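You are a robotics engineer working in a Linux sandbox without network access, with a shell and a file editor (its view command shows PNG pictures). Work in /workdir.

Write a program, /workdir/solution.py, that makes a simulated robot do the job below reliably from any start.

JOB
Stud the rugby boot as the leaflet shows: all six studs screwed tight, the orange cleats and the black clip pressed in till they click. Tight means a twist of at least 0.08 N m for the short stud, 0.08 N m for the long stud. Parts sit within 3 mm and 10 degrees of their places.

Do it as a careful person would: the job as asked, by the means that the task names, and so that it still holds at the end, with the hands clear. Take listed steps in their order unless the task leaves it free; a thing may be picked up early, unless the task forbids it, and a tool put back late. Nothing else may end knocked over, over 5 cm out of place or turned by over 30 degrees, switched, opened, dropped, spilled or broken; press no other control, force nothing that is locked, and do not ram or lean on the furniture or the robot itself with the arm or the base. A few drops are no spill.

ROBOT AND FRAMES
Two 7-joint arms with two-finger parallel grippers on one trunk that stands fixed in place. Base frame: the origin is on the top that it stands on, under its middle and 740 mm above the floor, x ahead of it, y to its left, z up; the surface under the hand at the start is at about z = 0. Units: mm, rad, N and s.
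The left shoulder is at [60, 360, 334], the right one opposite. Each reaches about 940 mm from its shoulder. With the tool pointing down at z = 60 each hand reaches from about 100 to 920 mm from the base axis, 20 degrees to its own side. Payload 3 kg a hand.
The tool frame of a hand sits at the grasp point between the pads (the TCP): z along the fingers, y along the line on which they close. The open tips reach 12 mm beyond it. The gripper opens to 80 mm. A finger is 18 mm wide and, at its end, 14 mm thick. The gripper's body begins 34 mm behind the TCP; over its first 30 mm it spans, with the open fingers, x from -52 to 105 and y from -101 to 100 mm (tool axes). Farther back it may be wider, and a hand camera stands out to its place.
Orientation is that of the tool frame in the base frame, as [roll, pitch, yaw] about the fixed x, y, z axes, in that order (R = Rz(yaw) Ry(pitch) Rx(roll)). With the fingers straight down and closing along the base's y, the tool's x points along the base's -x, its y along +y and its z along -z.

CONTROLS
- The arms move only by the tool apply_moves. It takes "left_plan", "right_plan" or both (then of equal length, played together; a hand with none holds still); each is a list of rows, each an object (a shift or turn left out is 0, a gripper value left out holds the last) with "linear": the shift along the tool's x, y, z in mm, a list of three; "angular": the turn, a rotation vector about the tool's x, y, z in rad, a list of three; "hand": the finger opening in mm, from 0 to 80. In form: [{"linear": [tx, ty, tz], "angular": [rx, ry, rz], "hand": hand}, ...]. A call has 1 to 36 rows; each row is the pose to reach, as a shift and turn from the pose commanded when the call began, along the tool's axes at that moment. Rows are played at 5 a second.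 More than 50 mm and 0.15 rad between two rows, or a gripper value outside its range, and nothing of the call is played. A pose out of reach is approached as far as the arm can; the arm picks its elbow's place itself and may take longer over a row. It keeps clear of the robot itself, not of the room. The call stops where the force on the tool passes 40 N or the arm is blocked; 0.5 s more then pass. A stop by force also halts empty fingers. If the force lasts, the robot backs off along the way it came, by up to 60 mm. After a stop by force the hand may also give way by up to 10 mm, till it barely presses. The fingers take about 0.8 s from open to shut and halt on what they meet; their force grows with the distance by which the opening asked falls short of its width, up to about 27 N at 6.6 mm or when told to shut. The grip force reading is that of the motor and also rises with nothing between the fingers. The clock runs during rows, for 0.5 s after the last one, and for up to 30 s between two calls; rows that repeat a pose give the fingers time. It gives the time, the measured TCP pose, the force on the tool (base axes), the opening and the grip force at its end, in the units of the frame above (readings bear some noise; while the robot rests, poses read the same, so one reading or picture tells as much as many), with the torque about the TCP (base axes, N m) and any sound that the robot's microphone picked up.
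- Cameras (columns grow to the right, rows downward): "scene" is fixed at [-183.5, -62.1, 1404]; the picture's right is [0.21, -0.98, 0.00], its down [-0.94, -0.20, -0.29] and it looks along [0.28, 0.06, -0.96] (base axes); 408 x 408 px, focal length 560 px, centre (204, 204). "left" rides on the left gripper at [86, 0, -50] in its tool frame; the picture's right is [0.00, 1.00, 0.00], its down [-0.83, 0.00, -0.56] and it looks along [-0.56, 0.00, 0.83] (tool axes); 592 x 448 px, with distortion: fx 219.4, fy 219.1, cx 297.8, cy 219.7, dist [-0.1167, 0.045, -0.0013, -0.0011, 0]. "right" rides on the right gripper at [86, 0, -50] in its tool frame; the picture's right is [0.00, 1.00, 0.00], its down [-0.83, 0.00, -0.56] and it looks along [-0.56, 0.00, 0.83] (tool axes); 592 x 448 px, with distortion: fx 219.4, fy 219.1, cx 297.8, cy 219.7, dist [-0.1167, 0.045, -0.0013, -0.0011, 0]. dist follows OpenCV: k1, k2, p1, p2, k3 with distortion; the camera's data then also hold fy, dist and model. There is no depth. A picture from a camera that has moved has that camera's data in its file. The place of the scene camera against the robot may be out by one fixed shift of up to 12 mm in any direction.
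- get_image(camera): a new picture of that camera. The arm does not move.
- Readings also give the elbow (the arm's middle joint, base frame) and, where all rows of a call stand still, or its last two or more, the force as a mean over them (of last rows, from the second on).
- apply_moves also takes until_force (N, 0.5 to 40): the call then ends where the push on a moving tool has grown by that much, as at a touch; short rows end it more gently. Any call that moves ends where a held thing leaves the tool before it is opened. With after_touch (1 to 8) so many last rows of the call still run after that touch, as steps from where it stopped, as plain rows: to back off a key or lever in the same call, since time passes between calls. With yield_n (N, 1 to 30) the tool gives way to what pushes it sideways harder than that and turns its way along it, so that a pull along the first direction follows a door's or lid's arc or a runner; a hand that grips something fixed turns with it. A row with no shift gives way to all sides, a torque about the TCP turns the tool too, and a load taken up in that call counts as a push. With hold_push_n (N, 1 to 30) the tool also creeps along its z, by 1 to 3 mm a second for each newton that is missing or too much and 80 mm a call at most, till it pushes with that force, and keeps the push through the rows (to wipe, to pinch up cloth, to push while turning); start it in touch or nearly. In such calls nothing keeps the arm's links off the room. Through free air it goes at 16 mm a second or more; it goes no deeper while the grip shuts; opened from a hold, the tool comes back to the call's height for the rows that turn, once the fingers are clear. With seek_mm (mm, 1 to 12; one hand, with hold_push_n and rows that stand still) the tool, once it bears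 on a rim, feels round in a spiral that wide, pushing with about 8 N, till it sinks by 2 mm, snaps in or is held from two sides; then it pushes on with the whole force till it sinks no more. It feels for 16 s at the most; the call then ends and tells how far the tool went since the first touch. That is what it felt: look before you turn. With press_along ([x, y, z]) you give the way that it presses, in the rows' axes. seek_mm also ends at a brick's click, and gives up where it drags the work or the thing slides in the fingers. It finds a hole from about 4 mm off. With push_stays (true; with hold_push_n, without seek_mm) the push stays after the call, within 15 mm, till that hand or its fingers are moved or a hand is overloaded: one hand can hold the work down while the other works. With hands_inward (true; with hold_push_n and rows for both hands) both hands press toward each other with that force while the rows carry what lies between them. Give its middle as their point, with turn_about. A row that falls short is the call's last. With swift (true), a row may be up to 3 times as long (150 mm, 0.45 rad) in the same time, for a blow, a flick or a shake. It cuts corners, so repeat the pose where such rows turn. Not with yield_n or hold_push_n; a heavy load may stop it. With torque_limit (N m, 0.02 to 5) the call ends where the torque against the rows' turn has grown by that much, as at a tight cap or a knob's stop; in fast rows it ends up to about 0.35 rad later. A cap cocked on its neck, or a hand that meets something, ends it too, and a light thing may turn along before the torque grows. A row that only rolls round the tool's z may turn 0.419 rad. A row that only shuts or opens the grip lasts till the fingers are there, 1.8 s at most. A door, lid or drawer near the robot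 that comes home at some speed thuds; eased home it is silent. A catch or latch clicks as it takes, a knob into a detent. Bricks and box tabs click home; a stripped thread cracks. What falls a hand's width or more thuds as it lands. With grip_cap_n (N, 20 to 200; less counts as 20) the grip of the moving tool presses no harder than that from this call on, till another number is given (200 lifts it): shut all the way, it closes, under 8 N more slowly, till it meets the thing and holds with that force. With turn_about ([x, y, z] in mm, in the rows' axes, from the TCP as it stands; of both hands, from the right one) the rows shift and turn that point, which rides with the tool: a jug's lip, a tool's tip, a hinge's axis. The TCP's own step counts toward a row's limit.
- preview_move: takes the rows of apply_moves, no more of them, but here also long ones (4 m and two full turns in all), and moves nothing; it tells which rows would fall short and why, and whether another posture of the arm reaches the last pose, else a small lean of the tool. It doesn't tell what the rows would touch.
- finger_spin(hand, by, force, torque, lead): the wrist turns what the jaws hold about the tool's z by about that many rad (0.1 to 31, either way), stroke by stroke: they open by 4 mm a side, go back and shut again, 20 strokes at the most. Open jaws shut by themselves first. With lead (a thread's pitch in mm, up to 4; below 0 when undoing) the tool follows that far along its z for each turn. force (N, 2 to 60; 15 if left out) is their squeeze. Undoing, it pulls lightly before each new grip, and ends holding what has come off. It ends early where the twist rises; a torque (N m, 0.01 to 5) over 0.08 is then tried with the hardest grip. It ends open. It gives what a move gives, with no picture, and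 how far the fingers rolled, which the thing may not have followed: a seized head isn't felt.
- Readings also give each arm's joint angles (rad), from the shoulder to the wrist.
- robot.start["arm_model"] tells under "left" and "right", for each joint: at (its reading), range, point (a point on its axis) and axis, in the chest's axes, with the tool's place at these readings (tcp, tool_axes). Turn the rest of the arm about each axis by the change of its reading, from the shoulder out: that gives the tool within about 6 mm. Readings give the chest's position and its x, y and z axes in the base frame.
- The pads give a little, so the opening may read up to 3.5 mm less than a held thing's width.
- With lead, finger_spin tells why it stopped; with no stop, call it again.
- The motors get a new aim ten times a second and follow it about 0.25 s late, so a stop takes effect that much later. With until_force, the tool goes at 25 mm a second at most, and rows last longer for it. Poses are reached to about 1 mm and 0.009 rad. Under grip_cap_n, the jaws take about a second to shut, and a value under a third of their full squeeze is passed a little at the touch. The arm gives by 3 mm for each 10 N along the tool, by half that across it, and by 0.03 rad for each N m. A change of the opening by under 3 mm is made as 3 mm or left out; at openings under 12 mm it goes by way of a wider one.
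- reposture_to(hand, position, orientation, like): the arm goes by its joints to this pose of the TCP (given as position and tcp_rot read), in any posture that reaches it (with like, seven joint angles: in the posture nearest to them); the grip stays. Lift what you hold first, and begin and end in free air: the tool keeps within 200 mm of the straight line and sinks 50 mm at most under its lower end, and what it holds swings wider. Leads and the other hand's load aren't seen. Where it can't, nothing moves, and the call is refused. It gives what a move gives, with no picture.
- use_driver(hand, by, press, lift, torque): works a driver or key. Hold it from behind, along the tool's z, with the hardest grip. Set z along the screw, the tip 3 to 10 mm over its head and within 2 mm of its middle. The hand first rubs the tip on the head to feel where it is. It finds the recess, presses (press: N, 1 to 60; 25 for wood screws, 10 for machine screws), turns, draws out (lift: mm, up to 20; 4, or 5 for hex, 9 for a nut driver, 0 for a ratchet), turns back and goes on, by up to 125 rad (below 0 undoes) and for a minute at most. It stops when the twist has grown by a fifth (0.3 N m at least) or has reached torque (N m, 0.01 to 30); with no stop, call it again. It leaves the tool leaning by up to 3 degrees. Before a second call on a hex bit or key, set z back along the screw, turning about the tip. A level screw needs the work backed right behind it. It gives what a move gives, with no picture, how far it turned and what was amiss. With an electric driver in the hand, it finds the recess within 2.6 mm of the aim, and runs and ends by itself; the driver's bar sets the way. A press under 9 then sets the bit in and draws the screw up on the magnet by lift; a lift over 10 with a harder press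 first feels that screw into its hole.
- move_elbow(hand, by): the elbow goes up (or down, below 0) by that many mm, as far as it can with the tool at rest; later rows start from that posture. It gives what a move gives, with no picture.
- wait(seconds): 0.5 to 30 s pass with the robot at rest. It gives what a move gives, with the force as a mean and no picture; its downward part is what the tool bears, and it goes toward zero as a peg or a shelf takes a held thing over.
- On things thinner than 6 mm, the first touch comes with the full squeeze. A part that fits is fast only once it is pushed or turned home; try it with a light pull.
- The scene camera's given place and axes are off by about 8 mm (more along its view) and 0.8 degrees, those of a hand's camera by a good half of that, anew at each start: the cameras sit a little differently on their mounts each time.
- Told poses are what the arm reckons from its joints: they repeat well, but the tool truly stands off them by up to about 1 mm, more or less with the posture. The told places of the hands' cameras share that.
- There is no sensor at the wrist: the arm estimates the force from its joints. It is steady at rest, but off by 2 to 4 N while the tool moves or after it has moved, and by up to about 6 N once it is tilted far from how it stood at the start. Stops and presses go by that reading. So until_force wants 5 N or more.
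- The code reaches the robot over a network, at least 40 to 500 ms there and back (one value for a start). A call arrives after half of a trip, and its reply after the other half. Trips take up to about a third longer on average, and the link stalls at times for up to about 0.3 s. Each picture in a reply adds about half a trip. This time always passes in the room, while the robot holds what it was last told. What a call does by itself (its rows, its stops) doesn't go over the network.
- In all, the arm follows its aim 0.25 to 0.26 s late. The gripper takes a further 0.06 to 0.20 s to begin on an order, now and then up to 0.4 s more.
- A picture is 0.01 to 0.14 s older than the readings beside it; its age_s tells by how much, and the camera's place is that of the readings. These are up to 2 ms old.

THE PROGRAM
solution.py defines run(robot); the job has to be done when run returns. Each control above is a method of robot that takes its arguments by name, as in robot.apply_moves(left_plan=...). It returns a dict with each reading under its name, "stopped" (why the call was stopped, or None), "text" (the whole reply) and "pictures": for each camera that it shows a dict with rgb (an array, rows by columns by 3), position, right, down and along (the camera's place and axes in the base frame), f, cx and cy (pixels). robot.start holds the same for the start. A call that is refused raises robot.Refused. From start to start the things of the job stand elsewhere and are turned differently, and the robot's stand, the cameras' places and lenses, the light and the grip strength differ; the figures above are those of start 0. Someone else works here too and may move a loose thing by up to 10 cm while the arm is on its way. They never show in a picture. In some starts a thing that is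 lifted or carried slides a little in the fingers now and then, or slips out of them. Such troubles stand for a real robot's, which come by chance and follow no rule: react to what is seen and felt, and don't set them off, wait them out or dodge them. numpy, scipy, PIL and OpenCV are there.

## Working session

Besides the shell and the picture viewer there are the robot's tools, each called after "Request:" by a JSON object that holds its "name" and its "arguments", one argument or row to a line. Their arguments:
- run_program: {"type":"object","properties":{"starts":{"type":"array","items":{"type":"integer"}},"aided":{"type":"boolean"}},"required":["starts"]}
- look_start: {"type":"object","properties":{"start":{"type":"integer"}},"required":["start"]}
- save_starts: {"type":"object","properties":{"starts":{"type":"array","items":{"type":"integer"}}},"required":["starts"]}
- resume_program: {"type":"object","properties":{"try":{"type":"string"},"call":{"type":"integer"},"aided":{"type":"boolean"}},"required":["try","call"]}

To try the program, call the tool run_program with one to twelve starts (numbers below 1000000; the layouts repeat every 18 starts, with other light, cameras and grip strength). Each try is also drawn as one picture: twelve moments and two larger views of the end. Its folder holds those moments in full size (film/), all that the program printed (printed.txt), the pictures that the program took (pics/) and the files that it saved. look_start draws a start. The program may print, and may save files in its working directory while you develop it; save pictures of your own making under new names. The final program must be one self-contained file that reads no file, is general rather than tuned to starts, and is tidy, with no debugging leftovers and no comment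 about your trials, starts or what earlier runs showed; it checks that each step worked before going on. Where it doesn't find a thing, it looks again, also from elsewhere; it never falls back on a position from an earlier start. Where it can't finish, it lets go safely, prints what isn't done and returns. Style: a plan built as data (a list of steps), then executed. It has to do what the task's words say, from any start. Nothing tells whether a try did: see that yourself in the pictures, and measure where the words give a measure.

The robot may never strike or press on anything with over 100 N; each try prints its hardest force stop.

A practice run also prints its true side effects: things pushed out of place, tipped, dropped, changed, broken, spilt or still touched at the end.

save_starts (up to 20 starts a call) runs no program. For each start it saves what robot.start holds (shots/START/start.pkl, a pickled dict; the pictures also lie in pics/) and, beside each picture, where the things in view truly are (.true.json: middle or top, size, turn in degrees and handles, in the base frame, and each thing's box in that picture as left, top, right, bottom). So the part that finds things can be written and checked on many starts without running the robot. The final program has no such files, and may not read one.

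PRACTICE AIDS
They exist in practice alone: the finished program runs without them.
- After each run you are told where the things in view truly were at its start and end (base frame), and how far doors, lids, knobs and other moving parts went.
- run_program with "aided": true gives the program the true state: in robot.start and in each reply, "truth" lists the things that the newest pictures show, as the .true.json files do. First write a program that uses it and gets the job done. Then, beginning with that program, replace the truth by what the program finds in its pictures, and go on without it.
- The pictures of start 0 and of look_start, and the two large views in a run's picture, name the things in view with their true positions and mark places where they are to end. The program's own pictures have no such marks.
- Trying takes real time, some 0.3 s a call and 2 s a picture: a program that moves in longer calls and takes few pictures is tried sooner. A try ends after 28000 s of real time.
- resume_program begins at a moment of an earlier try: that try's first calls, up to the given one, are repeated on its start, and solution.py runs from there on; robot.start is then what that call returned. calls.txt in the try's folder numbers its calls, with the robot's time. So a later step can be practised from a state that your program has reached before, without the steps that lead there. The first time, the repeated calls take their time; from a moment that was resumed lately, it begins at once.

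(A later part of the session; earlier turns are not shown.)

```bash
cd /workdir/dev; cat src/50* src/60* src/62* src/63*
```

```text
# ---------------------------------------------------------------- the parts

def rings(*levels, n=16):
    """Corners of a convex piece from (z, half length along x, radius) levels."""
    angle = (np.arange(n) + 0.5) * 2 * np.pi / n
    x, y = np.cos(angle) / np.cos(np.pi / n), np.sin(angle) / np.cos(np.pi / n)
    return np.vstack([np.stack([r * x + h * np.sign(x), r * y, z + 0 * x], 1) for z, h, r in levels])


@dataclass(frozen=True)
class Shape:
    """A kind of part. Its origin is the middle of its seat; z runs from its foot to its head.

    rests gives the ways in which it can lie, each as its tilt (degrees) and the height of its origin.
    """
    foot: np.ndarray
    body: tuple
    rests: dict
    foot_width: float
    grip_width: float

    @property
    def corners(self):
        return np.vstack([self.foot, *self.body])

    @property
    def ready(self):
        """The rest from which the part can be taken for fitting."""
        return next(iter(self.rests))


def stud_shape(*head):
    body = rings((0, 0, 8.7), (1.5, 0, 8.7)), rings((1.5, 0, 8), (6, 0, 8), (10, 0, 8), n=6), rings((10, 0, 6.8), *head)
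    rests = {"lying": (90, 8.0), "leaning": (41, 5.6), "upright": (0, 5.0)}
    return Shape(rings((-5, 0, 2.5), (0, 0, 2.5)), body, rests, 5, 16)


SHAPES = {
    "long stud": stud_shape((20, 0, 4.9), (21.7, 0, 3)),
    "short stud": stud_shape((15, 0, 5.2), (17, 0, 3)),
    "cleat": Shape(rings((-5, 4.5, 2.4), (0, 4.5, 2.4)), (rings((0, 6, 6), (8, 6, 5.5), (15, 4.5, 4.5)),),
                   {"lying": (95, 6.1), "upright": (0, 5.0), "inverted": (180, 15.0)}, 14, 12),
    "clip": Shape(rings((-5, 13.3, 2.4), (0, 13.3, 2.4)), (rings((0, 16.5, 10.5), (6, 16.5, 10.5), (10, 16, 8.5)),),
                  {"upright": (0, 5.0), "leaning": (31, 5.5), "lying": (90, 10.5), "inverted": (180, 10.0)}, 5, 21)}


@dataclass(eq=False)
class Part:
    """A loose part: how it rests, where its middle is, and the way that its foot points (rad)."""
    kind: str
    rest: str
    xy: np.ndarray
    yaw: float
    floor: float = 0.0
    seen_by: str = None
    staged: bool = False

    def pose(self):
        return resting_pose(self.kind, self.rest, self.xy, self.yaw, self.floor)

    def corners(self):
        p, R = self.pose()
        return p + SHAPES[self.kind].corners @ R.T

    def middle(self):
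        return np.r_[self.xy, self.floor + 7]

    def box(self):
        R = turn(2, self.yaw)
        local = self.corners() @ R
        return box(R @ (local.max(0) + local.min(0)) / 2, np.ptp(local, axis=0) / 2, R)


def resting_pose(kind, rest, xy, yaw, floor=0.0):
    """Poses of a part at rest with its middle over xy (..., 2)."""
    tilt, height = SHAPES[kind].rests[rest]
    tilted = turn(2, -np.pi / 2) @ turn(0, np.radians(tilt))
    corners = SHAPES[kind].corners @ tilted.T
    offset = np.r_[-(corners.max(0) + corners.min(0))[:2] / 2, floor + height]
    return np.asarray(xy) @ np.eye(2, 3) + apply(turn(2, yaw), offset), turn(2, yaw) @ tilted


# ---------------------------------------------------------------- what is known of the table

TABLE = span((-200, 1000), (-1000, 1000), (-50, 0))
JIG = np.array([span((-48, 48), (-117, 123), (0, 12)), span((-28, 28), (14, 114), (12, 36)),
                span((-40, 40), (-100, -72), (12, 86))])
BOOT = np.array([span((-43, 45), (-100, 0), (-43, 4)), span((-32, 30), (-124, -100), (-40, 3)),
                 span((-34, 34), (0, 110), (-28, 2)), span((-25, 25), (110, 123), (-60, -3)),
                 span((-31, 31), (-50, 110), (-43, -28)), span((-27, 27), (-40, 110), (-62, -43)),
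                 span((-23, 23), (-10, 112), (-92, -62))])
LEAFLET_LEAN = np.radians(29)
LEAFLET = box(turn(1, LEAFLET_LEAN) @ vec(40, 0, 149), (40, 290, 150), turn(1, LEAFLET_LEAN))


@dataclass
class Scene:
    boot: np.ndarray = None
    jig: np.ndarray = None
    leaflet: tuple = None
    leaflet_slid: bool = False
    bins: list = field(default_factory=list)
    parts: list = field(default_factory=list)
    fitted: list = field(default_factory=list)
    flats: list = field(default_factory=list)

    def free_places(self):
        return [place for place in PLACES if place not in self.fitted]

    def mouth(self, place):
        origin, R = boot_axes(self.boot)
        return origin + R @ place.at

    def jig_boxes(self):
        return placed(JIG, self.jig[:3] * vec(1, 1, 0), turn(2, self.jig[5] / 100))

    def floor(self, xy):
        """The height of what a part lies on at this point."""
        under = [b for b in (self.jig_boxes()[0], *self.flats) if (np.abs((xy - b[3, :2]) @ b[:2, :2]) < b[4, :2] - 1).all()]
        return max(map(top, under), default=0.0)

    def tall_things(self):
        """Boxes round all that a hand's body could meet, but for the table."""
        things = [TRUNK, np.reshape(self.bins, (-1, 5, 3))]
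        if self.leaflet is not None:
            things.append(placed(LEAFLET[None], *self.leaflet))
        if self.boot is not None:
            heads = [box(place.at + UP * 11, (10, 13, 11)) for place in self.fitted]
            things.append(placed(np.array([*BOOT, *heads]), *boot_axes(self.boot)))
            things.append(self.jig_boxes())
        return np.vstack(things)

    def solids(self):
        return np.array([*self.tall_things(), *self.flats])

    def things(self, but=None):
        return np.array([*self.solids(), *(part.box() for part in self.parts if part is not but)])

    def open_spots(self, but):
        """Points of the bare table round the boot."""
        x, y = combinations(np.arange(150, self.jig[0] + 120, 25), self.jig[1] + np.arange(-350, 351, 25))
        gaps = box_gaps(box(np.c_[x, y, 0 * x + 10], (20, 20, 10)), self.things(but))
        return np.c_[x, y][gaps > 12]


# ---------------------------------------------------------------- finding things on the table

COARSE = 2.0
HOLDER_HEIGHT, SHEET_HEIGHT, BIN_HEIGHT = 16.0, 4.0, 135.0


def blurred(image, mm, pitch):
    return cv2.GaussianBlur(image.astype(np.float32), None, mm / pitch)


def likeness(kind, colour):
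    """For colours relative to the table's: about 0 on the table, lit or shaded, and about 1 on a kind of thing."""
    r, g, b = np.moveaxis(colour, -1, 0)
    grey = (r + g + b) / 3 + 1e-6
    neutral = (b - r) / grey / 0.3
    return {"long stud": (r - g - 2.5 * np.maximum(g - b, 0)) / grey / 1.7,
            "cleat": np.min([(r - b) / 1.3, (g - b) / 0.35, (r - g) / 0.5], 0) / grey,
            "clip": np.minimum((1 - grey) / 0.7, 1 + 0.6 * neutral) * (b > r - 0.1),
            "short stud": (neutral + 1.5 * np.maximum(grey - 1, 0)) * (r < 1.25 * g),
            "flat": neutral * (g < 1.15 * b), "bin": (g - b) / grey * (r < 1.4 * g)}[kind]


def locate_leaflet(views, boot):
    """Middle of the leaflet's foot edge and its axes: the leaning plane on which the views agree best."""
    def axes(x):
        return boot[:3] * vec(1, 1, 0) + vec(x[0], 0, 0), turn(2, x[1] / 100)

    def disagreement(x, pitch):
        foot, R = axes(x)
        face = R @ turn(1, LEAFLET_LEAN - np.pi / 2)
        points = grid(foot + 75 * face[:, 0], face, 65, 170, pitch)
        prints = []
        for view in views:
            shade = tones(view.sample(points))[..., 0]
            shade = ndimage.gaussian_filter(shade, 0.8) - ndimage.gaussian_filter(shade, 4)
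            prints.append(np.tanh(6 * shade) * view.shows(points))
        power = np.square(prints).sum()
        return (power - np.square(np.sum(prints, 0)).sum()) / power

    guess = min(((reach, angle) for reach in range(100, 260, 6) for angle in range(-16, 17, 4)),
                key=lambda x: disagreement(x, 5.0))
    fit = minimize(disagreement, guess, (2.5,), "Nelder-Mead",
                   options={"initial_simplex": guess + np.eye(3, 2) * 2.5, "xatol": 0.2, "fatol": 1})
    return axes(fit.x), -fit.fun


class TableMap:
    """The table's top as seen in several views, in colours relative to its own."""

    def __init__(self, views, scene):
        self.points = grid(vec(scene.jig[0] / 2 + 125, scene.jig[1], 0), np.eye(3), scene.jig[0] / 2 + 125, 560, COARSE)
        screens = np.array([thing for thing in replace(scene, bins=[]).tall_things() if top(thing) > 20])
        self.layers = []
        for view in views:
            shown = view.shows(self.points + 8 * UP) & ~hidden(view.p, self.points + 8 * UP, screens, 4.0)
            weight = shown * (view.p[2] / norm(self.points - view.p) ** 2 * 300) ** 3
            if weight.any():
                table = np.median(view.sample(self.points)[weight > 0.2 * weight.max()], 0)
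                self.layers.append((view, table + 4, weight))
        self.seen = sum(weight for _, _, weight in self.layers) > 0

    def likeness(self, kind, *heights):
        """How much an upright thing over each point looks like the kind at all of these heights."""
        each = [np.min([likeness(kind, (view.sample(self.points + z * UP) + 4) / table) for z in heights], 0)
                for view, table, _ in self.layers]
        return np.average(each, 0, [weight + 1e-9 for _, _, weight in self.layers]) * self.seen

    def covered(self, boxes, grow):
        return np.any([(np.abs((self.points - b[3]) @ b[:3]) < b[4] + grow)[..., :2].all(-1) for b in boxes], 0)

    def blocks(self, mask, height):
        """Boxes round the large, solid patches of a mask; height is a function of their area."""
        mask = ndimage.binary_opening(ndimage.binary_fill_holes(mask), np.hypot(*np.mgrid[-9:10, -9:10]) < 9.5)
        labels, count = ndimage.label(mask)
        for patch in (self.points[labels == k + 1, :2] for k in range(count)):
            centre, size, angle = cv2.minAreaRect(patch.astype(np.float32))
            if len(patch) * COARSE ** 2 > 0.6 * np.prod(size):
                z = height(np.prod(size)) / 2
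                yield box((*centre, z), (size[0] / 2 + 1, size[1] / 2 + 1, z), turn(2, np.radians(angle)))

    def bins(self):
        return [box(b[3], b[4] + vec(12, 12, 0), b[:3])
                for b in self.blocks(blurred(self.likeness("bin", 0), 6, COARSE) > 0.3, lambda area: BIN_HEIGHT)]

    def flats(self, scene):
        grey = blurred(self.likeness("flat", 0, HOLDER_HEIGHT), 1, COARSE) * ~self.covered(scene.jig_boxes(), 3)
        level = max(np.median(grey[grey > 0.4]) / 2, 0.3) if (grey > 0.4).any() else 0.4
        return list(self.blocks(grey > level, lambda area: HOLDER_HEIGHT if 8000 < area < 17000 else SHEET_HEIGHT))

    def parts(self, scene):
        """The loose parts that show, most distinct first, with rough poses."""
        found = []
        plain = ~self.covered([*scene.jig_boxes(), *scene.flats], 4)
        for kind, size, least in (("long stud", 4, 0.2), ("cleat", 4, 0.2), ("clip", 7, 0.4), ("short stud", 4, 0.2)):
            like = np.clip(self.likeness(kind, 8), -0.3, 1.3)
            if kind in ("clip", "short stud"):
                like = np.minimum(like, self.likeness("flat", 8) * 1.5)
                around = blurred(like * plain * self.seen, 30, COARSE) / (blurred(plain * self.seen, 30, COARSE) + 1e-3)
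                like = (like - np.maximum(around, 0)) * plain * self.seen
            peaks = blurred(like, size, COARSE) * ~self.covered([*scene.bins, TABLE - 1e4], 0)
            for i, j in np.argwhere((peaks > least) & (peaks == ndimage.maximum_filter(peaks, 3 * size - 1))):
                near = norm(self.points - self.points[i, j]) < 4.5 * size
                xy, weights = self.points[near, :2], np.maximum(like[near] - peaks[i, j] / 2, 1e-6)
                axis = np.linalg.eigh(np.cov(xy.T, aweights=weights))[1][:, int("stud" in kind)]
                part = Part(kind, SHAPES[kind].ready, np.average(xy, 0, weights), heading(axis))
                if not any(box_gaps(part.box(), other.box()[None]) < -6 for _, other in found):
                    found.append((peaks[i, j], replace(part, floor=scene.floor(part.xy))))
        global PEAKS; PEAKS=sorted(found, key=lambda f: -f[0])
        return [part for _, part in sorted(found, key=lambda f: -f[0])]


# ---------------------------------------------------------------- measuring a part

FINE = 0.4
RARE_REST = 0.06
COLOUR_WEIGHT = {"long stud": 2.0, "short stud": 1.0, "cleat": 3.0, "clip": 3.0}


@cache
def facets(kind):
    """For each convex piece of a part: its middle height, its triangles and their normals."""
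    hulls = [ConvexHull(piece) for piece in (SHAPES[kind].foot, *SHAPES[kind].body)]
    return [(hull.points[:, 2].mean(), hull.points[hull.simplices], hull.equations[:, :3]) for hull in hulls]


def sketch(part, eye, half):
    """A part as it would show on the level grid through its middle: its normals, and how much of its own colour."""
    p, R = part.pose()
    n, centre, local_eye = round(half / FINE), part.middle(), (eye - p) @ R
    image, sight = np.zeros((2 * n + 1, 2 * n + 1, 4), np.float32), unit(centre - eye)
    for z, triangles, normals in sorted(facets(part.kind), key=lambda piece: -abs(piece[0] - local_eye[2])):
        front = ((local_eye - triangles[:, 0]) * normals).sum(1) > 0
        rays, normals = p + triangles[front] @ R.T - eye, normals[front] @ R.T
        level = eye + rays * (centre[2] - eye[2]) / rays[..., 2:]
        pixels = np.round(16 * ((level - centre)[..., 1::-1] / FINE + n)).astype(np.int32)
        mirrors_the_room = np.clip(0.6 + 0.7 * (sight[2] - 2 * (normals @ sight) * normals[:, 2]), 0, 1)
        colours = np.where(part.kind == "short stud", mirrors_the_room, 1.0) * (z > 0 or "stud" not in part.kind)
        for triangle, normal, colour in zip(pixels, normals, colours):
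            cv2.fillConvexPoly(image, triangle, (*normal, colour), shift=4)
    return image


def edge_field(image, floor=None):
    """The direction of the edges as doubled angles, about 1 long on a clear edge, however faint."""
    gx, gy = np.gradient(blurred(image, 0.5, FINE), FINE, axis=(0, 1))
    xx, yy, xy = (gx * gx).sum(-1), (gy * gy).sum(-1), (gx * gy).sum(-1)
    floor = floor or 4 * np.quantile(xx + yy, 0.4) + 1e-4
    return np.dstack([xx - yy, 2 * xy]) / (blurred(xx + yy, 1.2, FINE) + floor)[..., None]


def evidence(view, scene, guess, half):
    """The edges and the part's colour round a guess, as a view shows them on the level grid."""
    points = grid(guess.middle(), np.eye(3), half, half, FINE)
    rgb, solids = view.sample(points), scene.solids()
    shown = view.shows(points) & ~hidden(view.p, points, solids)
    bare = shown & ~hidden(view.p, points + (points - view.p) * 0.3, solids)
    bare = bare if bare.mean() > 0.2 else np.ones_like(bare)
    counted = shown & bare if guess.kind in ("clip", "short stud") else shown
    colour = blurred(likeness(guess.kind, (rgb + 4) / (np.median(rgb[bare], 0) + 4)) * counted, 0.4, FINE)
    colour = np.clip(colour / max(np.sort(colour, None)[-400], 0.5), 0, 1)
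    return np.dstack([edge_field(tones(rgb)) * shown[..., None], np.where(counted, colour, 0.5)]).astype(np.float32)


def agreement(part, eye, seen, half):
    """How well a part explains the evidence, for each shift along the table; about 1 for a perfect match."""
    image, weight = sketch(part, eye, half), COLOUR_WEIGHT[part.kind]
    edges, fill = edge_field(image * vec(1, 1, 1, 0.5), 0.05), blurred(image[..., 3], 0.6, FINE)
    pattern = np.dstack([edges / norm(edges).sum() ** 0.5 / 30, weight * fill / 2000]).astype(np.float32)
    return cv2.matchTemplate(seen, pattern, cv2.TM_CCORR) - weight * (fill * fill).sum() / 4000


def match_part(views, scene, guess, reach, rests, yaws):
    """The pose near a guess in which a part best explains the views, its score and its lead over other poses."""
    half = 42 if guess.kind == "clip" else 26
    seen = [evidence(view, scene, guess, half + reach) for view in views]

    def tried(part):
        first, *others = (agreement(part, view.p, image, half) for view, image in zip(views, seen))
        score = (first + sum(ndimage.maximum_filter(other, 3) for other in others)) / len(views)
        i, j = np.unravel_index(score.argmax(), score.shape)
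        return (score[i, j] - RARE_REST * (part.rest != SHAPES[part.kind].ready),
                replace(part, xy=guess.xy + vec(i, j) * FINE - reach))

    def refined(part, steps):
        for step in steps:
            score, part = max((tried(replace(part, yaw=part.yaw + k * step)) for k in range(-2, 3)), key=lambda f: f[0])
        return score, part

    found = sorted((tried(replace(guess, rest=rest, yaw=yaw)) for rest in rests for yaw in yaws), key=lambda f: -f[0])
    distinct = []
    for _, part in found:
        if len(distinct) < 4 and not any(alike(part, other) for _, other in distinct):
            distinct.append(refined(part, (0.06,)))
    (lead, best), *rivals = sorted(distinct, key=lambda f: -f[0])
    global FOUND; FOUND=sorted(distinct, key=lambda f: -f[0])
    return *refined(best, (0.025,))[::-1], lead - max((score for score, _ in rivals), default=0)


def alike(a, b):
    """Whether two parts rest the same way, near enough."""
    period = 2 if a.rest in ("upright", "inverted") else 1
    return a.rest == b.rest and (abs(wrap(period * (a.yaw - b.yaw))) < 0.6 or period == 2 and "stud" in a.kind)
```

```bash
cd /workdir/dev; cat src/65* src/70* src/75* src/80*
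```

```text
# ---------------------------------------------------------------- choosing grips, spots and views

HOVER = 40.0
SEAT_TO_TCP = 13.5
PITCHES = np.r_[-0.66:-0.3:0.04, -0.28:0.9:0.07]


@dataclass
class Poses:
    """Tool poses, each with its opening, its cost and the way by which the hand comes and leaves."""
    p: np.ndarray
    R: np.ndarray
    opening: np.ndarray
    cost: np.ndarray
    back: np.ndarray
    width: np.ndarray

    @classmethod
    def of(cls, p, R, opening, cost=0.0, width=0.0):
        n = np.zeros(len(p))
        return cls(p, R, opening + n, cost + n, np.zeros_like(p), width + n)

    def __getitem__(self, index):
        return Poses(*(v[index] for v in vars(self).values()))

    def __len__(self):
        return len(self.cost)

    def hover(self):
        return self.p + self.back * HOVER


def tip_depth(R):
    """How far the lowest corner of the fingers lies under the TCP."""
    return -TIP * R[..., 2, 2] + 9 * np.abs(R[..., 2, 0])


def righting(part, closing, pitch):
    """For grips with these closing axes: the pitch to add so that the part comes nearest to its
    ready rest, and the angle that is then left."""
    shape = SHAPES[part.kind]
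    tilt = np.radians(shape.rests[shape.ready][0])
    ups = np.array([[0, s * np.sin(tilt), np.cos(tilt)] for s in (1, -1)]) @ part.pose()[1].T
    added = np.clip(pitch + np.arctan2(np.cross(ups, UP) @ closing.T, ups[:, 2:]), -0.43, 0.75) - pitch
    left = np.arccos(np.clip(apply(exp_rot(added[..., None] * closing), ups[:, None])[..., 2], -1, 1))
    return np.take_along_axis(added, left.argmin(0)[None], 0)[0], left.min(0)


def loose_grips(part):
    """Grips from all sides that are good enough to carry a part to an open spot."""
    askew, pitch, shift, style = combinations(np.radians(np.arange(0, 360, 7.5)), PITCHES, (0, -4, 4), range(4))
    spare, aside, awkward = vec((13, 0, 0), (7, 0, 1), (44, 18, 3), (44, -18, 3))[style].T
    R = tool(part.yaw + askew, pitch)
    corners = part.corners()
    across = R[:, :, 1] @ corners.T
    weights = [np.exp(2 * (side - side.max(1, keepdims=True))) for side in (across, -across)]
    near, far = (weight @ corners / weight.sum(1, keepdims=True) for weight in weights)
    p = (near + far) / 2 - 6 * R[:, :, 2] + shift[:, None] * unit(R[:, :, 0] * vec(1, 1, 0))
    p += aside[:, None] * R[:, :, 1]
    p[:, 2] = np.maximum(p[:, 2], part.floor + 1.8 + tip_depth(R))
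    local = (corners - p[:, None]) @ R
    inside = np.minimum(TIP - local[..., 2], 9 - np.abs(local[..., 0]))
    cover = np.min([np.where(weight > 0.2, inside, -9).max(1) for weight in weights], 0)
    width = np.ptp(across, axis=1)
    slant = norm(np.cross(unit(near - far), R[:, :, 1]))
    cost = (4 * slant + 2 * np.abs(pitch) + 0.2 * np.abs(shift) + awkward + 0.3 * np.maximum(4 - cover, 0) ** 2
            + np.abs(np.cos(askew) if part.kind == "clip" else np.sin(askew)) + 15 * righting(part, R[:, :, 1], pitch)[1])
    return Poses.of(p, R, width + spare, cost, width)[(cover > -1) & (width + spare <= 80)]


def final_holds(kind):
    """Tool poses in the frame of a part at its ready rest, from which it gets fitted or handed over."""
    shape = SHAPES[kind]
    if shape.ready == "upright":
        return [(vec(0, 0, SEAT_TO_TCP), tool(yaw), shape.grip_width) for yaw in (0, np.pi)]
    return [(vec(0, 8.0 if kind == "cleat" else 6.3, -10.5), frame(vec(0, -1, 0), -UP), shape.foot_width)]


def held_at(kind, p, R):
    """The grips that give the final holds on a part at the poses p (n, 3), R (n, 3, 3); hold by hold."""
    holds = final_holds(kind)
    width = np.repeat([width for _, _, width in holds], len(p))
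    return Poses.of(np.vstack([p + R @ at for at, _, _ in holds]), np.vstack([R @ axes for _, axes, _ in holds]),
                    width + 10, width=width)


def room_for(p, R, opening, things):
    """The room round the hand at each pose; room beside the fingers counts double."""
    if not len(p):
        return np.zeros(0)
    body = box_gaps(placed(HAND_BODY, p, R), np.array([*things, TABLE]), 25).min(-1)
    return np.minimum(body, 2 * box_gaps(placed(finger_boxes(opening), p, R), things, 13).min(-1))


def with_room(poses, things, least):
    """The poses that have room, also on a short way out, with the cost of a tight fit added."""
    room = room_for(poses.p, poses.R, poses.opening, things)
    poses, room = poses[room > least], room[room > least]
    best = np.zeros(len(poses))
    for slope in (0.0, -0.35, 0.35, -0.7, 0.7, -1.1, 1.1):
        k = np.flatnonzero(best < 0.9 * room)
        p, R, opening = poses.p[k], poses.R[k], poses.opening[k]
        back = UP * np.cos(slope) + unit(R[:, :, 0] * vec(1, 1, 0)) * np.sin(slope)
        way = np.min([room[k], *(room_for(p + back * d, R, opening, things) for d in (8, 20, HOVER))], 0)
        poses.back[k[way > best[k]]] = back[way > best[k]]
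        best[k] = np.maximum(best[k], way)
    poses.cost = poses.cost + 40 / (best + 1)
    return poses[best > least]


def reach_cost(side, p, R, things):
    """How awkward each tool pose is for an arm; infinite where it can't take the pose."""
    if not len(p):
        return np.zeros(0)
    q, _ = track(side, REST_JOINTS, *swing(side, *rest_pose(side), p, R, fractions(6)))
    q, room = track(side, q[:, -1], p[:, None], R[:, None])
    links = box_gaps(link_boxes(side, q[:, 0]), foreign(side, things)).min(-1)
    return np.where((room > 0) & (links > 0), 8 * np.maximum(0.3 - room, 0) + 0.5 * np.abs(q[:, 0, 2]), np.inf)


def ranked(poses, things, handicaps, least):
    """(side, pose) pairs with room and in reach, best first; handicaps gives a cost for each usable arm."""
    poses, pool = poses[np.argsort(poses.cost)], []
    for k in range(0, len(poses), 400):
        batch = with_room(poses[k:k + 400], things, least)
        for side, handicap in handicaps.items():
            cost = handicap + batch.cost + np.maximum(*(reach_cost(side, p, batch.R, things)
                                                        for p in (batch.p, batch.hover())))
            pool += [(cost[i], side, batch[i]) for i in np.flatnonzero(np.isfinite(cost))]
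        pool.sort(key=lambda option: option[0])
        while pool and (k + 400 >= len(poses) or pool[0][0] < poses.cost[k + 400] + 4):
            yield pool.pop(0)[1:]


def set_downs(scene, part, grip, takers):
    """Tool poses that put a gripped part on an open spot where one of the takers can get its final hold."""
    shape, things = SHAPES[part.kind], scene.things(part)
    added = righting(part, grip.R[None, :, 1], np.arcsin(grip.R[2:, 0]))[0][0]
    tip = exp_rot(added * grip.R[:, 1])
    corners, axes = (part.corners() - grip.p) @ tip.T, tip @ part.pose()[1]
    facing = heading(-axes[:, 2]) if shape.ready == "lying" else heading(axes[:, 0]) + np.pi / 2
    spots = scene.open_spots(part)
    k, yaw = combinations(np.arange(len(spots)), np.radians(np.arange(0, 360, 20)))
    holds = held_at(part.kind, *resting_pose(part.kind, shape.ready, spots[k], yaw))[:len(k)]
    room = room_for(holds.p, holds.R, holds.opening, things)
    k, yaw, holds, room = (v[room > 14] for v in (k, yaw, holds, room))
    cost = np.min([handicap + reach_cost(side, holds.p, holds.R, things) for side, handicap in takers.items()], 0)
    spin = turn(2, yaw - facing)
    p = np.c_[spots[k], 0 * k] - spin @ ((corners.max(0) + corners.min(0)) / 2)
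    p[:, 2] = max(0.6 - corners[:, 2].min(), 1.5 + tip_depth(tip @ grip.R))
    cost += (25 - room) / 4 + norm(spots[k] - part.xy) / 150 + 0.3 * np.abs(wrap(yaw - facing))
    poses = Poses.of(p, spin @ tip @ grip.R, grip.width + 12, cost)
    return poses[np.isfinite(cost)]


def view_poses(target, things, heights, near):
    """Tool poses from which the hand's camera sees a point from above, with the fingers open."""
    yaw, pitch, height, aside = combinations(np.radians(np.arange(0, 360, 22.5)), (0.0, 0.25), heights, np.arange(9))
    way = np.stack([np.cos(aside * np.pi / 4), np.sin(aside * np.pi / 4), 0 * aside], 1) * (aside > 0)[:, None]
    eye, R = target + height[:, None] * (UP + 0.3 * way), tool(yaw, pitch)
    sight = apply(inv(R @ CAMERA_AXES), target - eye)
    framed = (np.abs(sight[:, 0]) < 0.7 * sight[:, 2]) & (np.abs(sight[:, 1] / sight[:, 2] + 0.4) < 0.38)
    rim = target + 16 * stadium(0, 1, 6)[0]
    blocked = hidden(eye[:, None], rim + 0 * eye[:, None], things).mean(1)
    cost = height / 70 + (aside > 0) + 12 * blocked + 0.25 * norm(log_rot(near.T @ R))
    return Poses.of(eye - R @ CAMERA_AT, R, 80, cost)[framed & (blocked < 0.7)]


# ---------------------------------------------------------------- the robot and what it knows

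EITHER = {"left": 0.0, "right": 0.0}


class Rig:
    def __init__(self, robot):
        self.robot, self.last = robot, robot.start
        self.scene, self.views, self.sweeps = Scene(), [], 0
        self.arms = {side: Arm(self, side) for side in SIDES}

    def call(self, name, **arguments):
        self.last = getattr(self.robot, name)(**arguments)
        return self.last

    def other(self, arm):
        return self.arms[opposite(arm.side)]

    def use(self, side):
        """An arm, with the other one out of its way."""
        self.arms[opposite(side)].retire()
        return self.arms[side]

    def obstacles(self, arm, ignore=None):
        return np.array([TABLE, *self.scene.things(ignore), *self.other(arm).boxes()])

    def look(self, arm):
        arm.line(arm.p)
        return View(self.robot.get_image(camera=arm.side)["pictures"][arm.side], arm)

    def favouring_the_busy_arm(self):
        return {side: 1.0 * arm.resting() for side, arm in self.arms.items()}

    def go(self, options, hover=False, opening=False, ignore=None):
        """Bring a hand to the first of the (side, pose) options that it can reach, or to a short way before it."""
        failed = []
        for side, pose in islice(options, 400):
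            if any(side == s and norm(pose.p - q.p) < 40 and norm(log_rot(q.R.T @ pose.R)) < 0.12 for s, q in failed):
                continue
            arm = self.use(side)
            if opening:
                arm.grip(pose.opening)
            aim = (pose.hover(), pose.R, pose.p, ignore) if hover else (pose.p, pose.R)
            if arm.reach(*aim) or len(failed) % 3 == 1 and arm.retire() and arm.reach(*aim):
                return arm, pose
            failed.append((side, pose))
            if len(failed) > 10:
                break
        return None, None


def opposite(side):
    return SIDES[side == "left"]


# ---------------------------------------------------------------- looking round

SWEEP = ((400, 130, 0.2), (190, 125, 0.45), (310, 340, 0.45))
SWEEP_Z = 370.0
SWEEP_SHIFTS = ((0, 0), (60, -50), (20, 70))
ROUND_THE_BOOT = (((-30, 0, 260), 0.0, 0.3), ((0, -30, 250), 1.57, 0.2), ((30, 0, 260), 3.1, 0.2), ((60, 0, 280), 0.0, 0.45))
LEAFLET_PUSH = 40.0


def look_from(rig, arm, eye, yaw, pitch):
    """The view from a camera position, as a list that is empty if the arm can't get there."""
    R = tool(yaw, pitch)
    p = eye - R @ CAMERA_AT
    arm.grip(80)
    return [rig.look(arm)] if arm.reach(p, R) or arm.retire() and arm.reach(p, R) else []


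def sweep(rig):
    """Views of the whole table from both hands, each time from other places."""
    dx, dy = SWEEP_SHIFTS[rig.sweeps % len(SWEEP_SHIFTS)]
    rig.sweeps += 1
    views = []
    for side in sorted(SIDES, key=rig.favouring_the_busy_arm().get):
        arm = rig.use(side)
        for x, y, pitch in SWEEP:
            views += look_from(rig, arm, vec(x + dx, -MIRROR[side] * (y + dy), SWEEP_Z), 0.0, pitch)
    return views


def find_boot(rig):
    """Find the boot, and learn on it how each hand's camera sits on its mount."""
    scene = rig.scene
    views = sweep(rig)
    pose, score = match_sole(views, vec(320, 0, SOLE_Z, 0, 0, 0), PLACES, 260, np.radians(np.arange(-30, 31, 2)), 1.5)
    if score < 0.1:
        raise Trouble("the boot's sockets do not show in the pictures")
    scene.boot = scene.jig = pose
    for side in sorted(SIDES, key=rig.favouring_the_busy_arm().get):
        arm, s = rig.use(side), MIRROR[side]
        close = [view for eye, yaw, pitch in ROUND_THE_BOOT
                 for view in look_from(rig, arm, pose[:3] * vec(1, 1, 0) + eye * vec(1, s, 1), s * yaw, pitch)]
        sightings = [sighting for view in close for sighting in sight_boot(view, scene.boot, PLACES)[1]]
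        scene.boot, arm.camera_fix, agreeing = fit_boot(sightings, scene.boot, np.zeros(6))
        if len(agreeing) < 18:
            arm.camera_fix = np.zeros(6)
            raise Trouble(f"the {side} camera shows only {len(agreeing)} clear sockets and slots in {len(close)} views")
        views += close
    scene.jig = scene.boot
    for view in views:
        view.correct(rig.arms[view.side].camera_fix)
    rig.views = views


def make_room(rig):
    """Slide the leaflet's stand a little way back from the parts at its foot."""
    scene = rig.scene
    foot, axes = scene.leaflet
    R, way = tool(heading(axes[:, 0]), -0.6), axes[:, 0]
    touch = foot + way * 55 + UP * 130
    options = Poses.of((touch - way * 20)[None], R[None], 80)
    arm, _ = rig.go([(side, options[0]) for side in sorted(SIDES, key=rig.favouring_the_busy_arm().get)], opening=True)
    if not arm:
        raise Trouble("no hand reaches the leaflet")
    scene.leaflet_slid = True
    arm.line(touch + way * LEAFLET_PUSH, step=3, until_force=14)
    arm.line(touch - way * 20)
    survey(rig)


# ---------------------------------------------------------------- getting a part into the hand

HANDOVER_AT = vec(330, 0, 300)
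PAD_GIVE = 1.5


def check_held(arm, width, slack=2.5):
    """Raise unless the fingers stand as far apart as the part between them is wide."""
    if abs(arm.gap() + PAD_GIVE - width) > slack or arm.gap() < 1.5:
        raise Trouble(f"the {arm.side} fingers stand {arm.gap():.1f} mm apart on a part {width:.0f} mm wide")


def pick(rig, arm, part, grip, exact):
    """From just before a grip: look again, then take the part and lift it. False if it lies elsewhere."""
    seen = confirm(rig, arm, part)
    if not seen:
        return False
    spin = turn(2, (seen.yaw - part.yaw) * exact)
    p, R = seen.middle() + spin @ (grip.p - part.middle()), spin @ grip.R
    rig.scene.parts.remove(part)
    try:
        arm.line(p + grip.back * 20, R)
        arm.settle(p, R, until_force=12)
        arm.grip(0)
        check_held(arm, grip.width, 2.5 if exact else 0.45 * grip.width)
    except Trouble:
        arm.grip(grip.opening)
        arm.line(p + grip.back * HOVER, R)
        rig.scene.parts.append(replace(seen, seen_by=None))
        raise
    arm.laden, width = True, arm.gap() + PAD_GIVE
    arm.line(p + grip.back * HOVER, step=12)
    check_held(arm, width, 4.0)
    return True


def relocate(rig, part, takers):
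    """Carry a part to an open spot; False if no hand has room to grip it."""
    scene, things = rig.scene, rig.scene.things(part)
    downs = {}

    def options():
        for side, grip in ranked(loose_grips(part), things, {**rig.favouring_the_busy_arm()}, 0.1):
            yield side, grip

    arm, grip = rig.go(options(), hover=True, opening=True, ignore=part)
    if not arm:
        return False
    spots = ranked(set_downs(scene, part, grip, takers), things, {arm.side: 0.0}, 4)
    spots = chained([next(spots)], spots)
    if pick(rig, arm, part, grip, exact=False):
        width = arm.gap() + PAD_GIVE
        _, down = rig.go(spots, hover=True)
        if down is None:
            raise Trouble(f"no open spot in reach for the {part.kind}")
        check_held(arm, width, 4.0)
        set_down(arm, down, width)
        moved = down.R @ grip.R.T
        scene.parts.append(Part(part.kind, SHAPES[part.kind].ready, (down.p + moved @ (part.middle() - grip.p))[:2],
                                part.yaw + heading(moved[:, 0]), staged=True))
    return True


def set_down(arm, down, width):
    arm.line(down.p + down.back * 12)
    arm.line(down.p, step=4, until_force=7)
    arm.grip(width + 12)
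    arm.laden = False
    arm.line(down.hover(), step=15)


def hand_over(rig, giver, kind):
    """Pass a part that is pinched at its foot to the other hand, which takes it along its axis."""
    taker, shape, s = rig.other(giver), SHAPES[kind], MIRROR[giver.side]
    R = frame(vec(0, s, -1), vec(0, -s, -1))
    at, axes, _ = final_holds(kind)[0]
    seat = HANDOVER_AT - R @ axes.T @ at
    grip = frame(R[:, 0], R[:, 2]) @ turn(2, s * np.pi / (2 if kind == "cleat" else 6))
    p = seat - grip[:, 2] * SEAT_TO_TCP
    taker.grip(shape.grip_width + 10)
    giver.travel(HANDOVER_AT, R)
    giver.settle(HANDOVER_AT, R)
    check_held(giver, shape.foot_width)
    taker.travel(p - grip[:, 2] * 50, grip)
    taker.line(p - grip[:, 2] * 20)
    taker.settle(p, until_force=12)
    taker.grip(0)
    check_held(taker, shape.grip_width)
    giver.grip(shape.foot_width + 14)
    giver.laden, taker.laden = False, True
    taker.line(p - grip[:, 2] * 60, step=20)
    giver.retire()
    check_held(taker, shape.grip_width)
    return taker


def fitters(rig, place):
    """The arms that can work at a place, each with a cost that grows as it nears its own base."""
    distances = {side: norm((rig.scene.mouth(place) - SHOULDER[side])[:2]) for side in SIDES}
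    return {side: max(400 - r, 0) / 25 for side, r in distances.items() if r > 325}


def fetch(rig, place):
    """Get a part for a place into a hand, ready to be fitted; gives that arm."""
    scene, shape = rig.scene, SHAPES[place.kind]
    takers = {side if shape.ready == "upright" else opposite(side): cost for side, cost in fitters(rig, place).items()}
    for _ in range(12):
        part = choose(rig, place.kind)
        if part.seen_by is None:
            inspect(rig, part, rig.favouring_the_busy_arm())
            continue
        holds = held_at(part.kind, *(v[None] for v in part.pose()))
        options = list(ranked(holds, scene.things(part), takers, 6)) if part.rest == shape.ready else []
        if options and options[0][0] != part.seen_by:
            inspect(rig, part, {options[0][0]: 0.0})
            continue
        arm, grip = rig.go(options, hover=True, opening=True, ignore=part)
        if arm:
            if pick(rig, arm, part, grip, exact=True):
                return arm if shape.ready == "upright" else hand_over(rig, arm, part.kind)
        elif not relocate(rig, part, takers):
            make_room(rig, part)
    raise Trouble(f"no {place.kind} could be taken")
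```

```bash
cd /workdir/dev; for f in log.py dbg.py offl.py t_find.py t_match.py e_data.py e_cleat.py; do echo "#### $f"; cat $f; done; ls /workdir/runs | tail -15; ls /workdir
```

```text
#### log.py
# ---- logging
import inspect as I
def _note(rig,r):
    T=r.get('truth') or []; rig.T=getattr(rig,'T',[]); rig.lastT=T
    for t in T:
        if t['name'] not in KIND: rig.T=[x for x in rig.T if x['name']!=t['name']]+[t]
    return T
_call=Rig.call
def call(s,name,**k):
    r=_call(s,name,**k); s.calls=getattr(s,'calls',0)+1
    side=k.get('hand') or ('left' if 'left_plan' in k else 'right')
    where='>'.join(f.function for f in I.stack(0)[1:6][::-1] if f.function not in('play','call','run','<module>'))
    with open('log.txt','a') as f: print(s.calls,name[:5],where,st(s.arms[side]),s.arms[side].joints(),[e[:100] for e in extra(r)] or '',file=f)
    return r
Rig.call=call
def look(s,arm,tag=None):
    names=[f.function for f in I.stack(0)[1:5] if f.function not in('look_from','<listcomp>')]
    arm.line(arm.p); r=s.robot.get_image(camera=arm.side); s.calls+=1; _note(s,r); dump(s,arm.side,r,tag or names[0])
    v=View(r['pictures'][arm.side],arm); v.r=r; v.n=s.calls; return v
Rig.look=look
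def loose(T): return [true_part(t) for t in T if t['name'] in KIND and t['centre'][2]<40]
def merge(rig,parts):
    for p in parts:
        rig.scene.parts=[q for q in rig.scene.parts if not(q.kind==p.kind and norm(q.xy-p.xy)<8)]+[p]
#### dbg.py

# ---- development helpers
import pickle, time, json, traceback
np.set_printoptions(precision=2, suppress=True, linewidth=170)
def extra(r):
    return [l for l in r['text'].split('\n') if not l.startswith(('left_','right_','chest','time','left joints','right joints','stops so far'))]
def dump(rig, side, r, tag):
    pickle.dump(dict(pic=r['pictures'][side],read={k:v for k,v in rig.last.items() if k not in('pictures','text','truth')},truth=r.get('truth'),fix=rig.arms[side].camera_fix),open(f'{rig.calls:04d}_{tag}_{side}.pkl','wb'))
def st(a): return f"{a.side} p={a.measured()[0]} gap={a.gap()} F={a.reading('contact_force')} t={a.rig.last['time']}"
def tshow(r,names=('boot','stud','cleat','clip')):
    return ' | '.join(f"{t['name'][:7]} {t['centre']} y{t['yaw']} t{t['tilt']} {t['foot_top_z']}" for t in r['truth'] if t['name'].split()[-1] in names and t['centre'][2]>50)
KIND={'long stud':'long stud','short stud':'short stud','grip cleat':'cleat','shank clip':'clip'}
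def true_part(t):
    kind=KIND[t['name']]; rest=min(SHAPES[kind].rests,key=lambda r:abs(SHAPES[kind].rests[r][0]-t['tilt']))
    z=t['foot_top_z'][0]; floor=0 if z<6 else 12 if z<14 else 16
    return Part(kind,rest,vec(*t['centre'][:2]),np.radians(t['yaw']+90),floor)
def true_leaflet(t):
    R=turn(2,np.radians(t['yaw']+90)); return vec(*t['centre'])*vec(1,1,0)-R[:,0]*98,R
def true_fixtures(S,T,leaflet=True):
    for t in T:
        if t['name']=='leaflet' and leaflet: S.leaflet=true_leaflet(t)
        if t['name']=='parts bin': S.bins=[box(vec(*t['centre']),vec(*t['size'])/2+10,turn(2,np.radians(t['yaw'])))]
    S.flats=true_flats(T)
def true_flats(T):
    return [box(vec(*t['centre']),vec(*t['size'])/2,turn(2,np.radians(t['yaw']))) for t in T if 'holder' in t['name'] or t['name']=='clipboard']
#### offl.py
# offline world from saved truth
import sys; sys.path.insert(0,'/workdir/dev')
exec(open('/workdir/dev/sol.py').read()); exec(open('/workdir/dev/dbg.py').read()); exec(open('/workdir/dev/truthrig.py').read())
from layouts import things as _things
BOOTS={1:(306,-100),4:(356,-50),13:(356,50)}
ODD={(12,'cleat holder'):dict(centre=[295,-150,8],yaw=-110),(17,'stud holder'):dict(centre=[345,215,8],yaw=-105)}
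def layout(n):
    T=_things(n); names=[t['name'] for t in T]
    if 'rugby boot' not in names: T.append(dict(name='rugby boot',centre=[*BOOTS[n],79],size=[248,88,95],yaw=-90))
    B=vec(*[t for t in T if t['name']=='rugby boot'][0]['centre'])
    for name,off,size,z in (('stud holder',(10,235),(84,132,16),8),('cleat holder',(10,-240),(92,132,16),8),('parts bin',(245,445),(150,235,125),63),('clipboard',(245,-445),(320,230,18),9)):
        if name not in names and (n,name) in ODD: T.append(dict(name=name,size=size,**ODD[n,name]))
        elif name not in names: T.append(dict(name=name,centre=[B[0]+off[0],B[1]+off[1],z],size=size,yaw=-90))
    return T
import glob
class FakeArm:
    def __init__(s,d,side): s.side=side; s.d=d; s.camera_fix=np.zeros(6)
    def measured(s): r=s.d['read']; return vec(*r[s.side+'_position']),Rotation.from_euler('xyz',r[s.side+'_tcp_rot']).as_matrix()
    def hand_boxes(s): return np.vstack([finger_boxes(s.d['read'][s.side+'_finger_gap']),HAND_BODY])
def load(f):
    d=pickle.load(open(f,'rb')); v=View(d['pic'],FakeArm(d,'left' if f.endswith('left.pkl') else 'right')); v.d=d; v.f=f
    if d.get('fix') is not None: v.correct(d['fix'])
    return v
def loads(pat): return [load(f) for f in sorted(glob.glob('/workdir/runs/'+pat))]
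def save(ims,cols,name='/workdir/v.png'):
    H=max(i.shape[0] for i in ims);W=max(i.shape[1] for i in ims)
    o=np.zeros(((len(ims)+cols-1)//cols*H,cols*W,3),np.uint8)
    for k,i in enumerate(ims):
        if i.ndim==2: i=np.dstack([i]*3)
        o[k//cols*H:k//cols*H+i.shape[0],k%cols*W:k%cols*W+i.shape[1]]=np.clip(i,0,255)
    cv2.imwrite(name,o[...,::-1])
def true_scene(n):
    T=layout(n); S=Scene(); B=[t for t in T if 'boot' in t['name']][0]['centre']; S.boot=vec(B[0],B[1],SOLE_Z,0,0,0); S.jig=S.boot.copy()
    S.parts=[true_part(t) for t in T if t['name'] in KIND]; true_fixtures(S,T)
    return S
def draw(v,boxes,s=3,col=(0,255,0),im=None):
    if im is None: im=np.ascontiguousarray(cv2.resize(v.rgb,None,fx=s,fy=s,interpolation=cv2.INTER_CUBIC).clip(0,255).astype(np.uint8))
    for b in boxes:
        for ax in range(3):
            for s1 in(-1,1):
                for s2 in(-1,1):
                    c=np.zeros((9,3)); c[:,ax]=np.linspace(-1,1,9); c[:,(ax+1)%3]=s1; c[:,(ax+2)%3]=s2
                    uv=v.project(b[3]+(c*b[4])@b[:3].T)
                    cv2.polylines(im,[((uv+.5)*s).astype(np.int32)],False,col,1)
    return im
def crop(v,im,pt,s,h):
    c=((v.project(pt)+.5)*s).astype(int); im=np.pad(im,((h,h),(h,h),(0,0))); return im[max(c[1],0):c[1]+2*h,max(c[0],0):c[0]+2*h]

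def pushed(n):
    S=true_scene(n); lf=[t for t in layout(n) if t['name']=='leaflet'][0]; rel=lf['centre'][0]-S.boot[0]; lf['centre'][0]+=min(296-rel,42); lf['yaw']=-90; S.leaflet=true_leaflet(lf); return S
def calibrated(pat,S):
    V=loads(pat); pose=S.boot
    for side in SIDES:
        W=[v for v in V if v.f.endswith(side+'.pkl')]; C=[v for v in W if 'calib' in v.f]
        for v in C: v.correct(np.zeros(6))
        sg=sum((sight_boot(v,pose,PLACES)[1] for v in C),[]); pose,fix,seen=fit_boot(sg,pose,np.zeros(6)); print(side,pose,fix,len(seen))
        for v in W: v.correct(fix)
    return V
import os
def run_views(folder):
    V=loads(folder+'/*.pkl'); fix={v.side:v.d['fix'] for v in V}
    for v in V: v.correct(fix[v.side]); v.tag=os.path.basename(v.f).split('_',1)[1].rsplit('_',1)[0]; v.n=int(os.path.basename(v.f)[:4]); v.T=v.d['truth'] or []
    return V
def loose(T): return [true_part(t) for t in T if t['name'] in KIND and t['centre'][2]<40]
def target(v,V=None):
    P=loose(v.T)
    if not P: return None
    if v.tag in('hover','confirm'): p,R=FakeArm(v.d,v.side).measured(); aim=p[:2]
    else: aim=v.p[:2]
    return min(P,key=lambda q:norm(q.xy-aim))
D=[18,19,20,23,24,25,26,30,31,32,33,35]
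#### t_find.py
exec(open('offl.py').read())
cv2.setNumThreads(1)
from multiprocessing import Pool
def one(a):
    n,second=a
    A=run_views(f'020_start{n}'); V=[v for v in A if v.tag=='sweep'][6:] if second else [v for v in A if v.tag in('sweep','find_boot')][:14]
    T={t['name']:t for v in A for t in v.T if t['name'] not in KIND}; S=Scene(); B=T['rugby boot']['centre']; S.boot=vec(B[0],B[1],SOLE_Z,0,0,0); S.jig=S.boot.copy()
    S.leaflet=true_leaflet([t for v in V for t in v.T if t['name']=='leaflet'][0]); P=[]
    for v in V:
        for p in loose(v.T):
            if not any(norm(p.xy-q.xy)<3 for q in P): P.append(p)
    t0=time.time(); M=TableMap(V,S); S.bins=M.bins(); S.flats=M.flats(S); Q=M.parts(S); s=f'{n}/{second} {time.time()-t0:.0f}s'
    for b in S.flats+S.bins:
        t=min(T.values(),key=lambda t:norm(vec(*t['centre'])[:2]-b[3,:2]))
        if 'holder' in t['name']: s+=f" H{(b[3,:2]-t['centre'][:2]).round()}{(np.sort(2*b[4,:2])-np.sort(t['size'][:2])).round()}{np.degrees(wrap(4*(heading(b[:3,0])-np.radians(t['yaw'])))/4):.0f}"
        else: c=(b[3]+np.array([(i,j,0) for i in(-1,1) for j in(-1,1)])*b[4]@b[:3].T)[:,:2]-B[:2]; s+=f" {t['name'][:4]}{c[norm(c).argmin()].round()}h{top(b):.0f}"
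    low={}; err=0
    for k,q in PEAKS:
        m=[p for p in P if p.kind==q.kind and norm(p.xy-q.xy)<10]
        if m: P.remove(m[0]); low[q.kind[:3]]=round(float(k),2); err=max(err,norm(m[0].xy-q.xy)); s+=' FLOOR'*(m[0].floor!=q.floor)
        else: s+=f'\n    false {q.kind} {(q.xy-B[:2]).round()} {k:.2f}'
    for p in P: s+=f'\n    MISSED {p.kind} {p.xy-B[:2]}'
    return s.replace('\n',f' {list(low.values())} e{err:.1f}\n',1) if '\n' in s else s+f' {list(low.values())} e{err:.1f}'
if __name__=='__main__':
    np.set_printoptions(precision=0)
    with Pool(2) as pool: print('\n'.join(pool.map(one,[(n,s) for n in D for s in eval(sys.argv[1])])))
#### t_match.py
exec(open('/workdir/dev/offl.py').read())
cv2.setNumThreads(1)
from multiprocessing import Pool
SET=pickle.load(open('set.pkl','rb'))
def scene_of(T):
    S=Scene(); B=[t for t in T if 'boot' in t['name']][0]['centre']; S.boot=vec(B[0],B[1],SOLE_Z,0,0,0); S.jig=S.boot.copy(); true_fixtures(S,T); return S
def one(k):
    f,tag,p,T=SET[k]; v=load(f); p=Part(**p); S=scene_of(T); rng=np.random.default_rng(k)
    if tag in('close','inspect'):
        g=replace(p,xy=p.xy+rng.uniform(-4,4,2)); q,s,lead=match_part([v],S,g,8,SHAPES[p.kind].rests,np.radians(np.arange(0,360,15)))
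    else:
        g=replace(p,xy=p.xy+rng.uniform(-1,1,2),yaw=p.yaw+rng.uniform(-.05,.05)); q,s,lead=match_part([v],S,g,4,[p.rest],[g.yaw])
    per=2 if p.rest=='upright' else 1; e=np.degrees(wrap(per*(q.yaw-p.yaw))/per); d=turn(2,-p.yaw)[:2,:2]@(q.xy-p.xy)
    im=cv2.resize(v.rgb,None,fx=2,fy=2,interpolation=cv2.INTER_CUBIC).clip(0,255).astype(np.uint8); P,R=q.pose()
    raw=crop(v,im.copy(),p.middle(),2,70)
    for piece in (SHAPES[p.kind].foot,*SHAPES[p.kind].body):
        cv2.polylines(im,[cv2.convexHull((((v.project(P+piece@R.T)+.5)*2-.5)*16).astype(np.int32))],True,(0,255,0),1,cv2.LINE_AA,4)
    c=np.ascontiguousarray(np.hstack([raw,crop(v,im,p.middle(),2,70)])); cv2.putText(c,f'{k} {tag[0]} {q.rest[:3]} e{e:.0f} {d[0]:.1f},{d[1]:.1f} s{s:.2f} l{lead:.2f}',(0,10),0,0.4,(255,255,0))
    return dict(k=k,kind=p.kind,tag=tag,ok=q.rest==p.rest,e=e,d=d,s=s,lead=lead,im=c,dw=q.xy-p.xy)
def test(kinds,tags,show=True):
    K=[k for k,s in enumerate(SET) if s[2]['kind'] in kinds and s[1] in tags]
    with Pool(2) as pool: Rs=pool.map(one,K)
    bad=[]
    for kind in kinds:
        for tag in tags:
            r=[x for x in Rs if x['kind']==kind and x['tag']==tag]; g=[x for x in r if x['ok'] and abs(x['e'])<12 and norm(x['d'])<3.2]; b=[x for x in r if not any(x is y for y in g)]; bad+=b
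            if g: print(kind,tag,len(g),'/',len(r),'yaw sd %.1f'%np.std([x['e'] for x in g]),'d',np.mean([x['d'] for x in g],0),np.std([x['d'] for x in g],0),'score',np.quantile([x['s'] for x in g],[0,.1,.5]),'lead',np.quantile([x['lead'] for x in g],[0,.1,.5]),'bad',[(x['k'],round(float(x['s']),2),round(float(x['lead']),2)) for x in b][:6])
    if show: save([x['im'] for x in bad+Rs[::7]][:36],6)
    return Rs
if __name__=='__main__':
    t=time.time(); test(list(SHAPES),['close','hover']); print(time.time()-t)
#### e_data.py
def survey(rig):
    S=rig.scene; views,rig.views=rig.views or sweep(rig),[]; S.parts=[]
    for v in views: merge(rig,loose(v.r['truth']))
    true_fixtures(S,rig.T,False); S.leaflet,sc=locate_leaflet(views,S.boot)
    lf=[t for t in rig.T if t['name']=='leaflet'][0]; print('leaflet',S.leaflet[0],np.degrees(heading(S.leaflet[1][:,0])),sc,'true',lf['centre'],lf['yaw']+90,len(S.parts),rig.last['time'])
def run(robot):
    rig=Rig(robot); rig.calls=0; S=rig.scene
    global match_sole
    ms=match_sole
    def match_sole(*a):
        r=ms(*a)
        if a[3]>100: print('sole',r)
        return r
    find_boot(rig); print('boot',S.boot,[a.camera_fix for a in rig.arms.values()],[t['centre'] for t in rig.T if 'boot' in t['name']],rig.last['time'])
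    survey(rig); make_room(rig)
    for part in sorted(S.parts,key=lambda p:p.xy[1]):
        try:
            h=rig.favouring_the_busy_arm()
            arm,_=rig.go(ranked(view_poses(part.middle(),S.tall_things(),(125,150,185,230),rig.arms[min(h,key=h.get)].R),S.things(),h,10),opening=True)
            if not arm: print('no view',part); continue
            rig.look(arm,'close')
            c=[p for p in loose(rig.lastT) if p.kind==part.kind and norm(p.xy-part.xy)<3]
            if not c: print('gone',part); S.parts.remove(part); merge(rig,loose(rig.lastT)); continue
            arm,g=rig.go(ranked(loose_grips(part),S.things(part),rig.favouring_the_busy_arm(),0.1),hover=True,opening=True,ignore=part)
            if not arm: print('no grip',part); continue
            rig.look(arm,'hover'); print(part.kind,part.xy,arm.side,round(g.cost,1),rig.last['time'])
        except Trouble as e: print('TROUBLE',e)
#### e_cleat.py
def over(rig,arm,place):
    S=rig.scene; R=tool(MIRROR[arm.side]*np.pi/2+S.boot[5]/100)
    arm.travel(S.mouth(place)+70*UP-45*R[:,0],R); v=rig.look(arm)
    S.boot,seen=sight_boot(v,S.boot,S.free_places()); print('boot',S.boot,len(seen))
    R=tool(MIRROR[arm.side]*np.pi/2+S.boot[5]/100); m=S.mouth(place)
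    arm.settle(m+UP*(SEAT_TO_TCP+5+4),R); rig.look(arm); return m
def press(rig,arm,place):
    m=over(rig,arm,place); print('over',st(arm),rig.calls)
    for z in (19,18,17,16,15,14,13,12,11,10,9,8,7,6):
        r=arm.line(m+UP*z,rest=2); F=arm.reading('contact_force'); print(z,arm.measured()[0]-m,F,arm.gap())
        if 'click' in r['text'] or F[2]>26: break
    v=rig.look(arm); print(tshow(v.r))
    arm.grip(SHAPES[place.kind].grip_width+9); arm.laden=False; arm.line(m+UP*60); rig.scene.fitted.append(place); v=rig.look(arm); print(tshow(v.r))
def run(robot):
    rig=Rig(robot); true_start(rig,pickle.loads(TH)); rig.prefer=lambda p:p.xy[0]
    calibrate(rig,'left'); calibrate(rig,'right')
    for k in (6,9,10):
        arm=fetch(rig,PLACES[k]); press(rig,arm,PLACES[k])
017_start4
018_start4
019_start4
020_start18
020_start19
020_start20
020_start23
020_start24
020_start25
020_start26
020_start30
020_start31
020_start32
020_start33
020_start35
dev
m0.png
m1.png
m2.png
pics
runs
shots
solution.py
start0
v.png
v2.png
```

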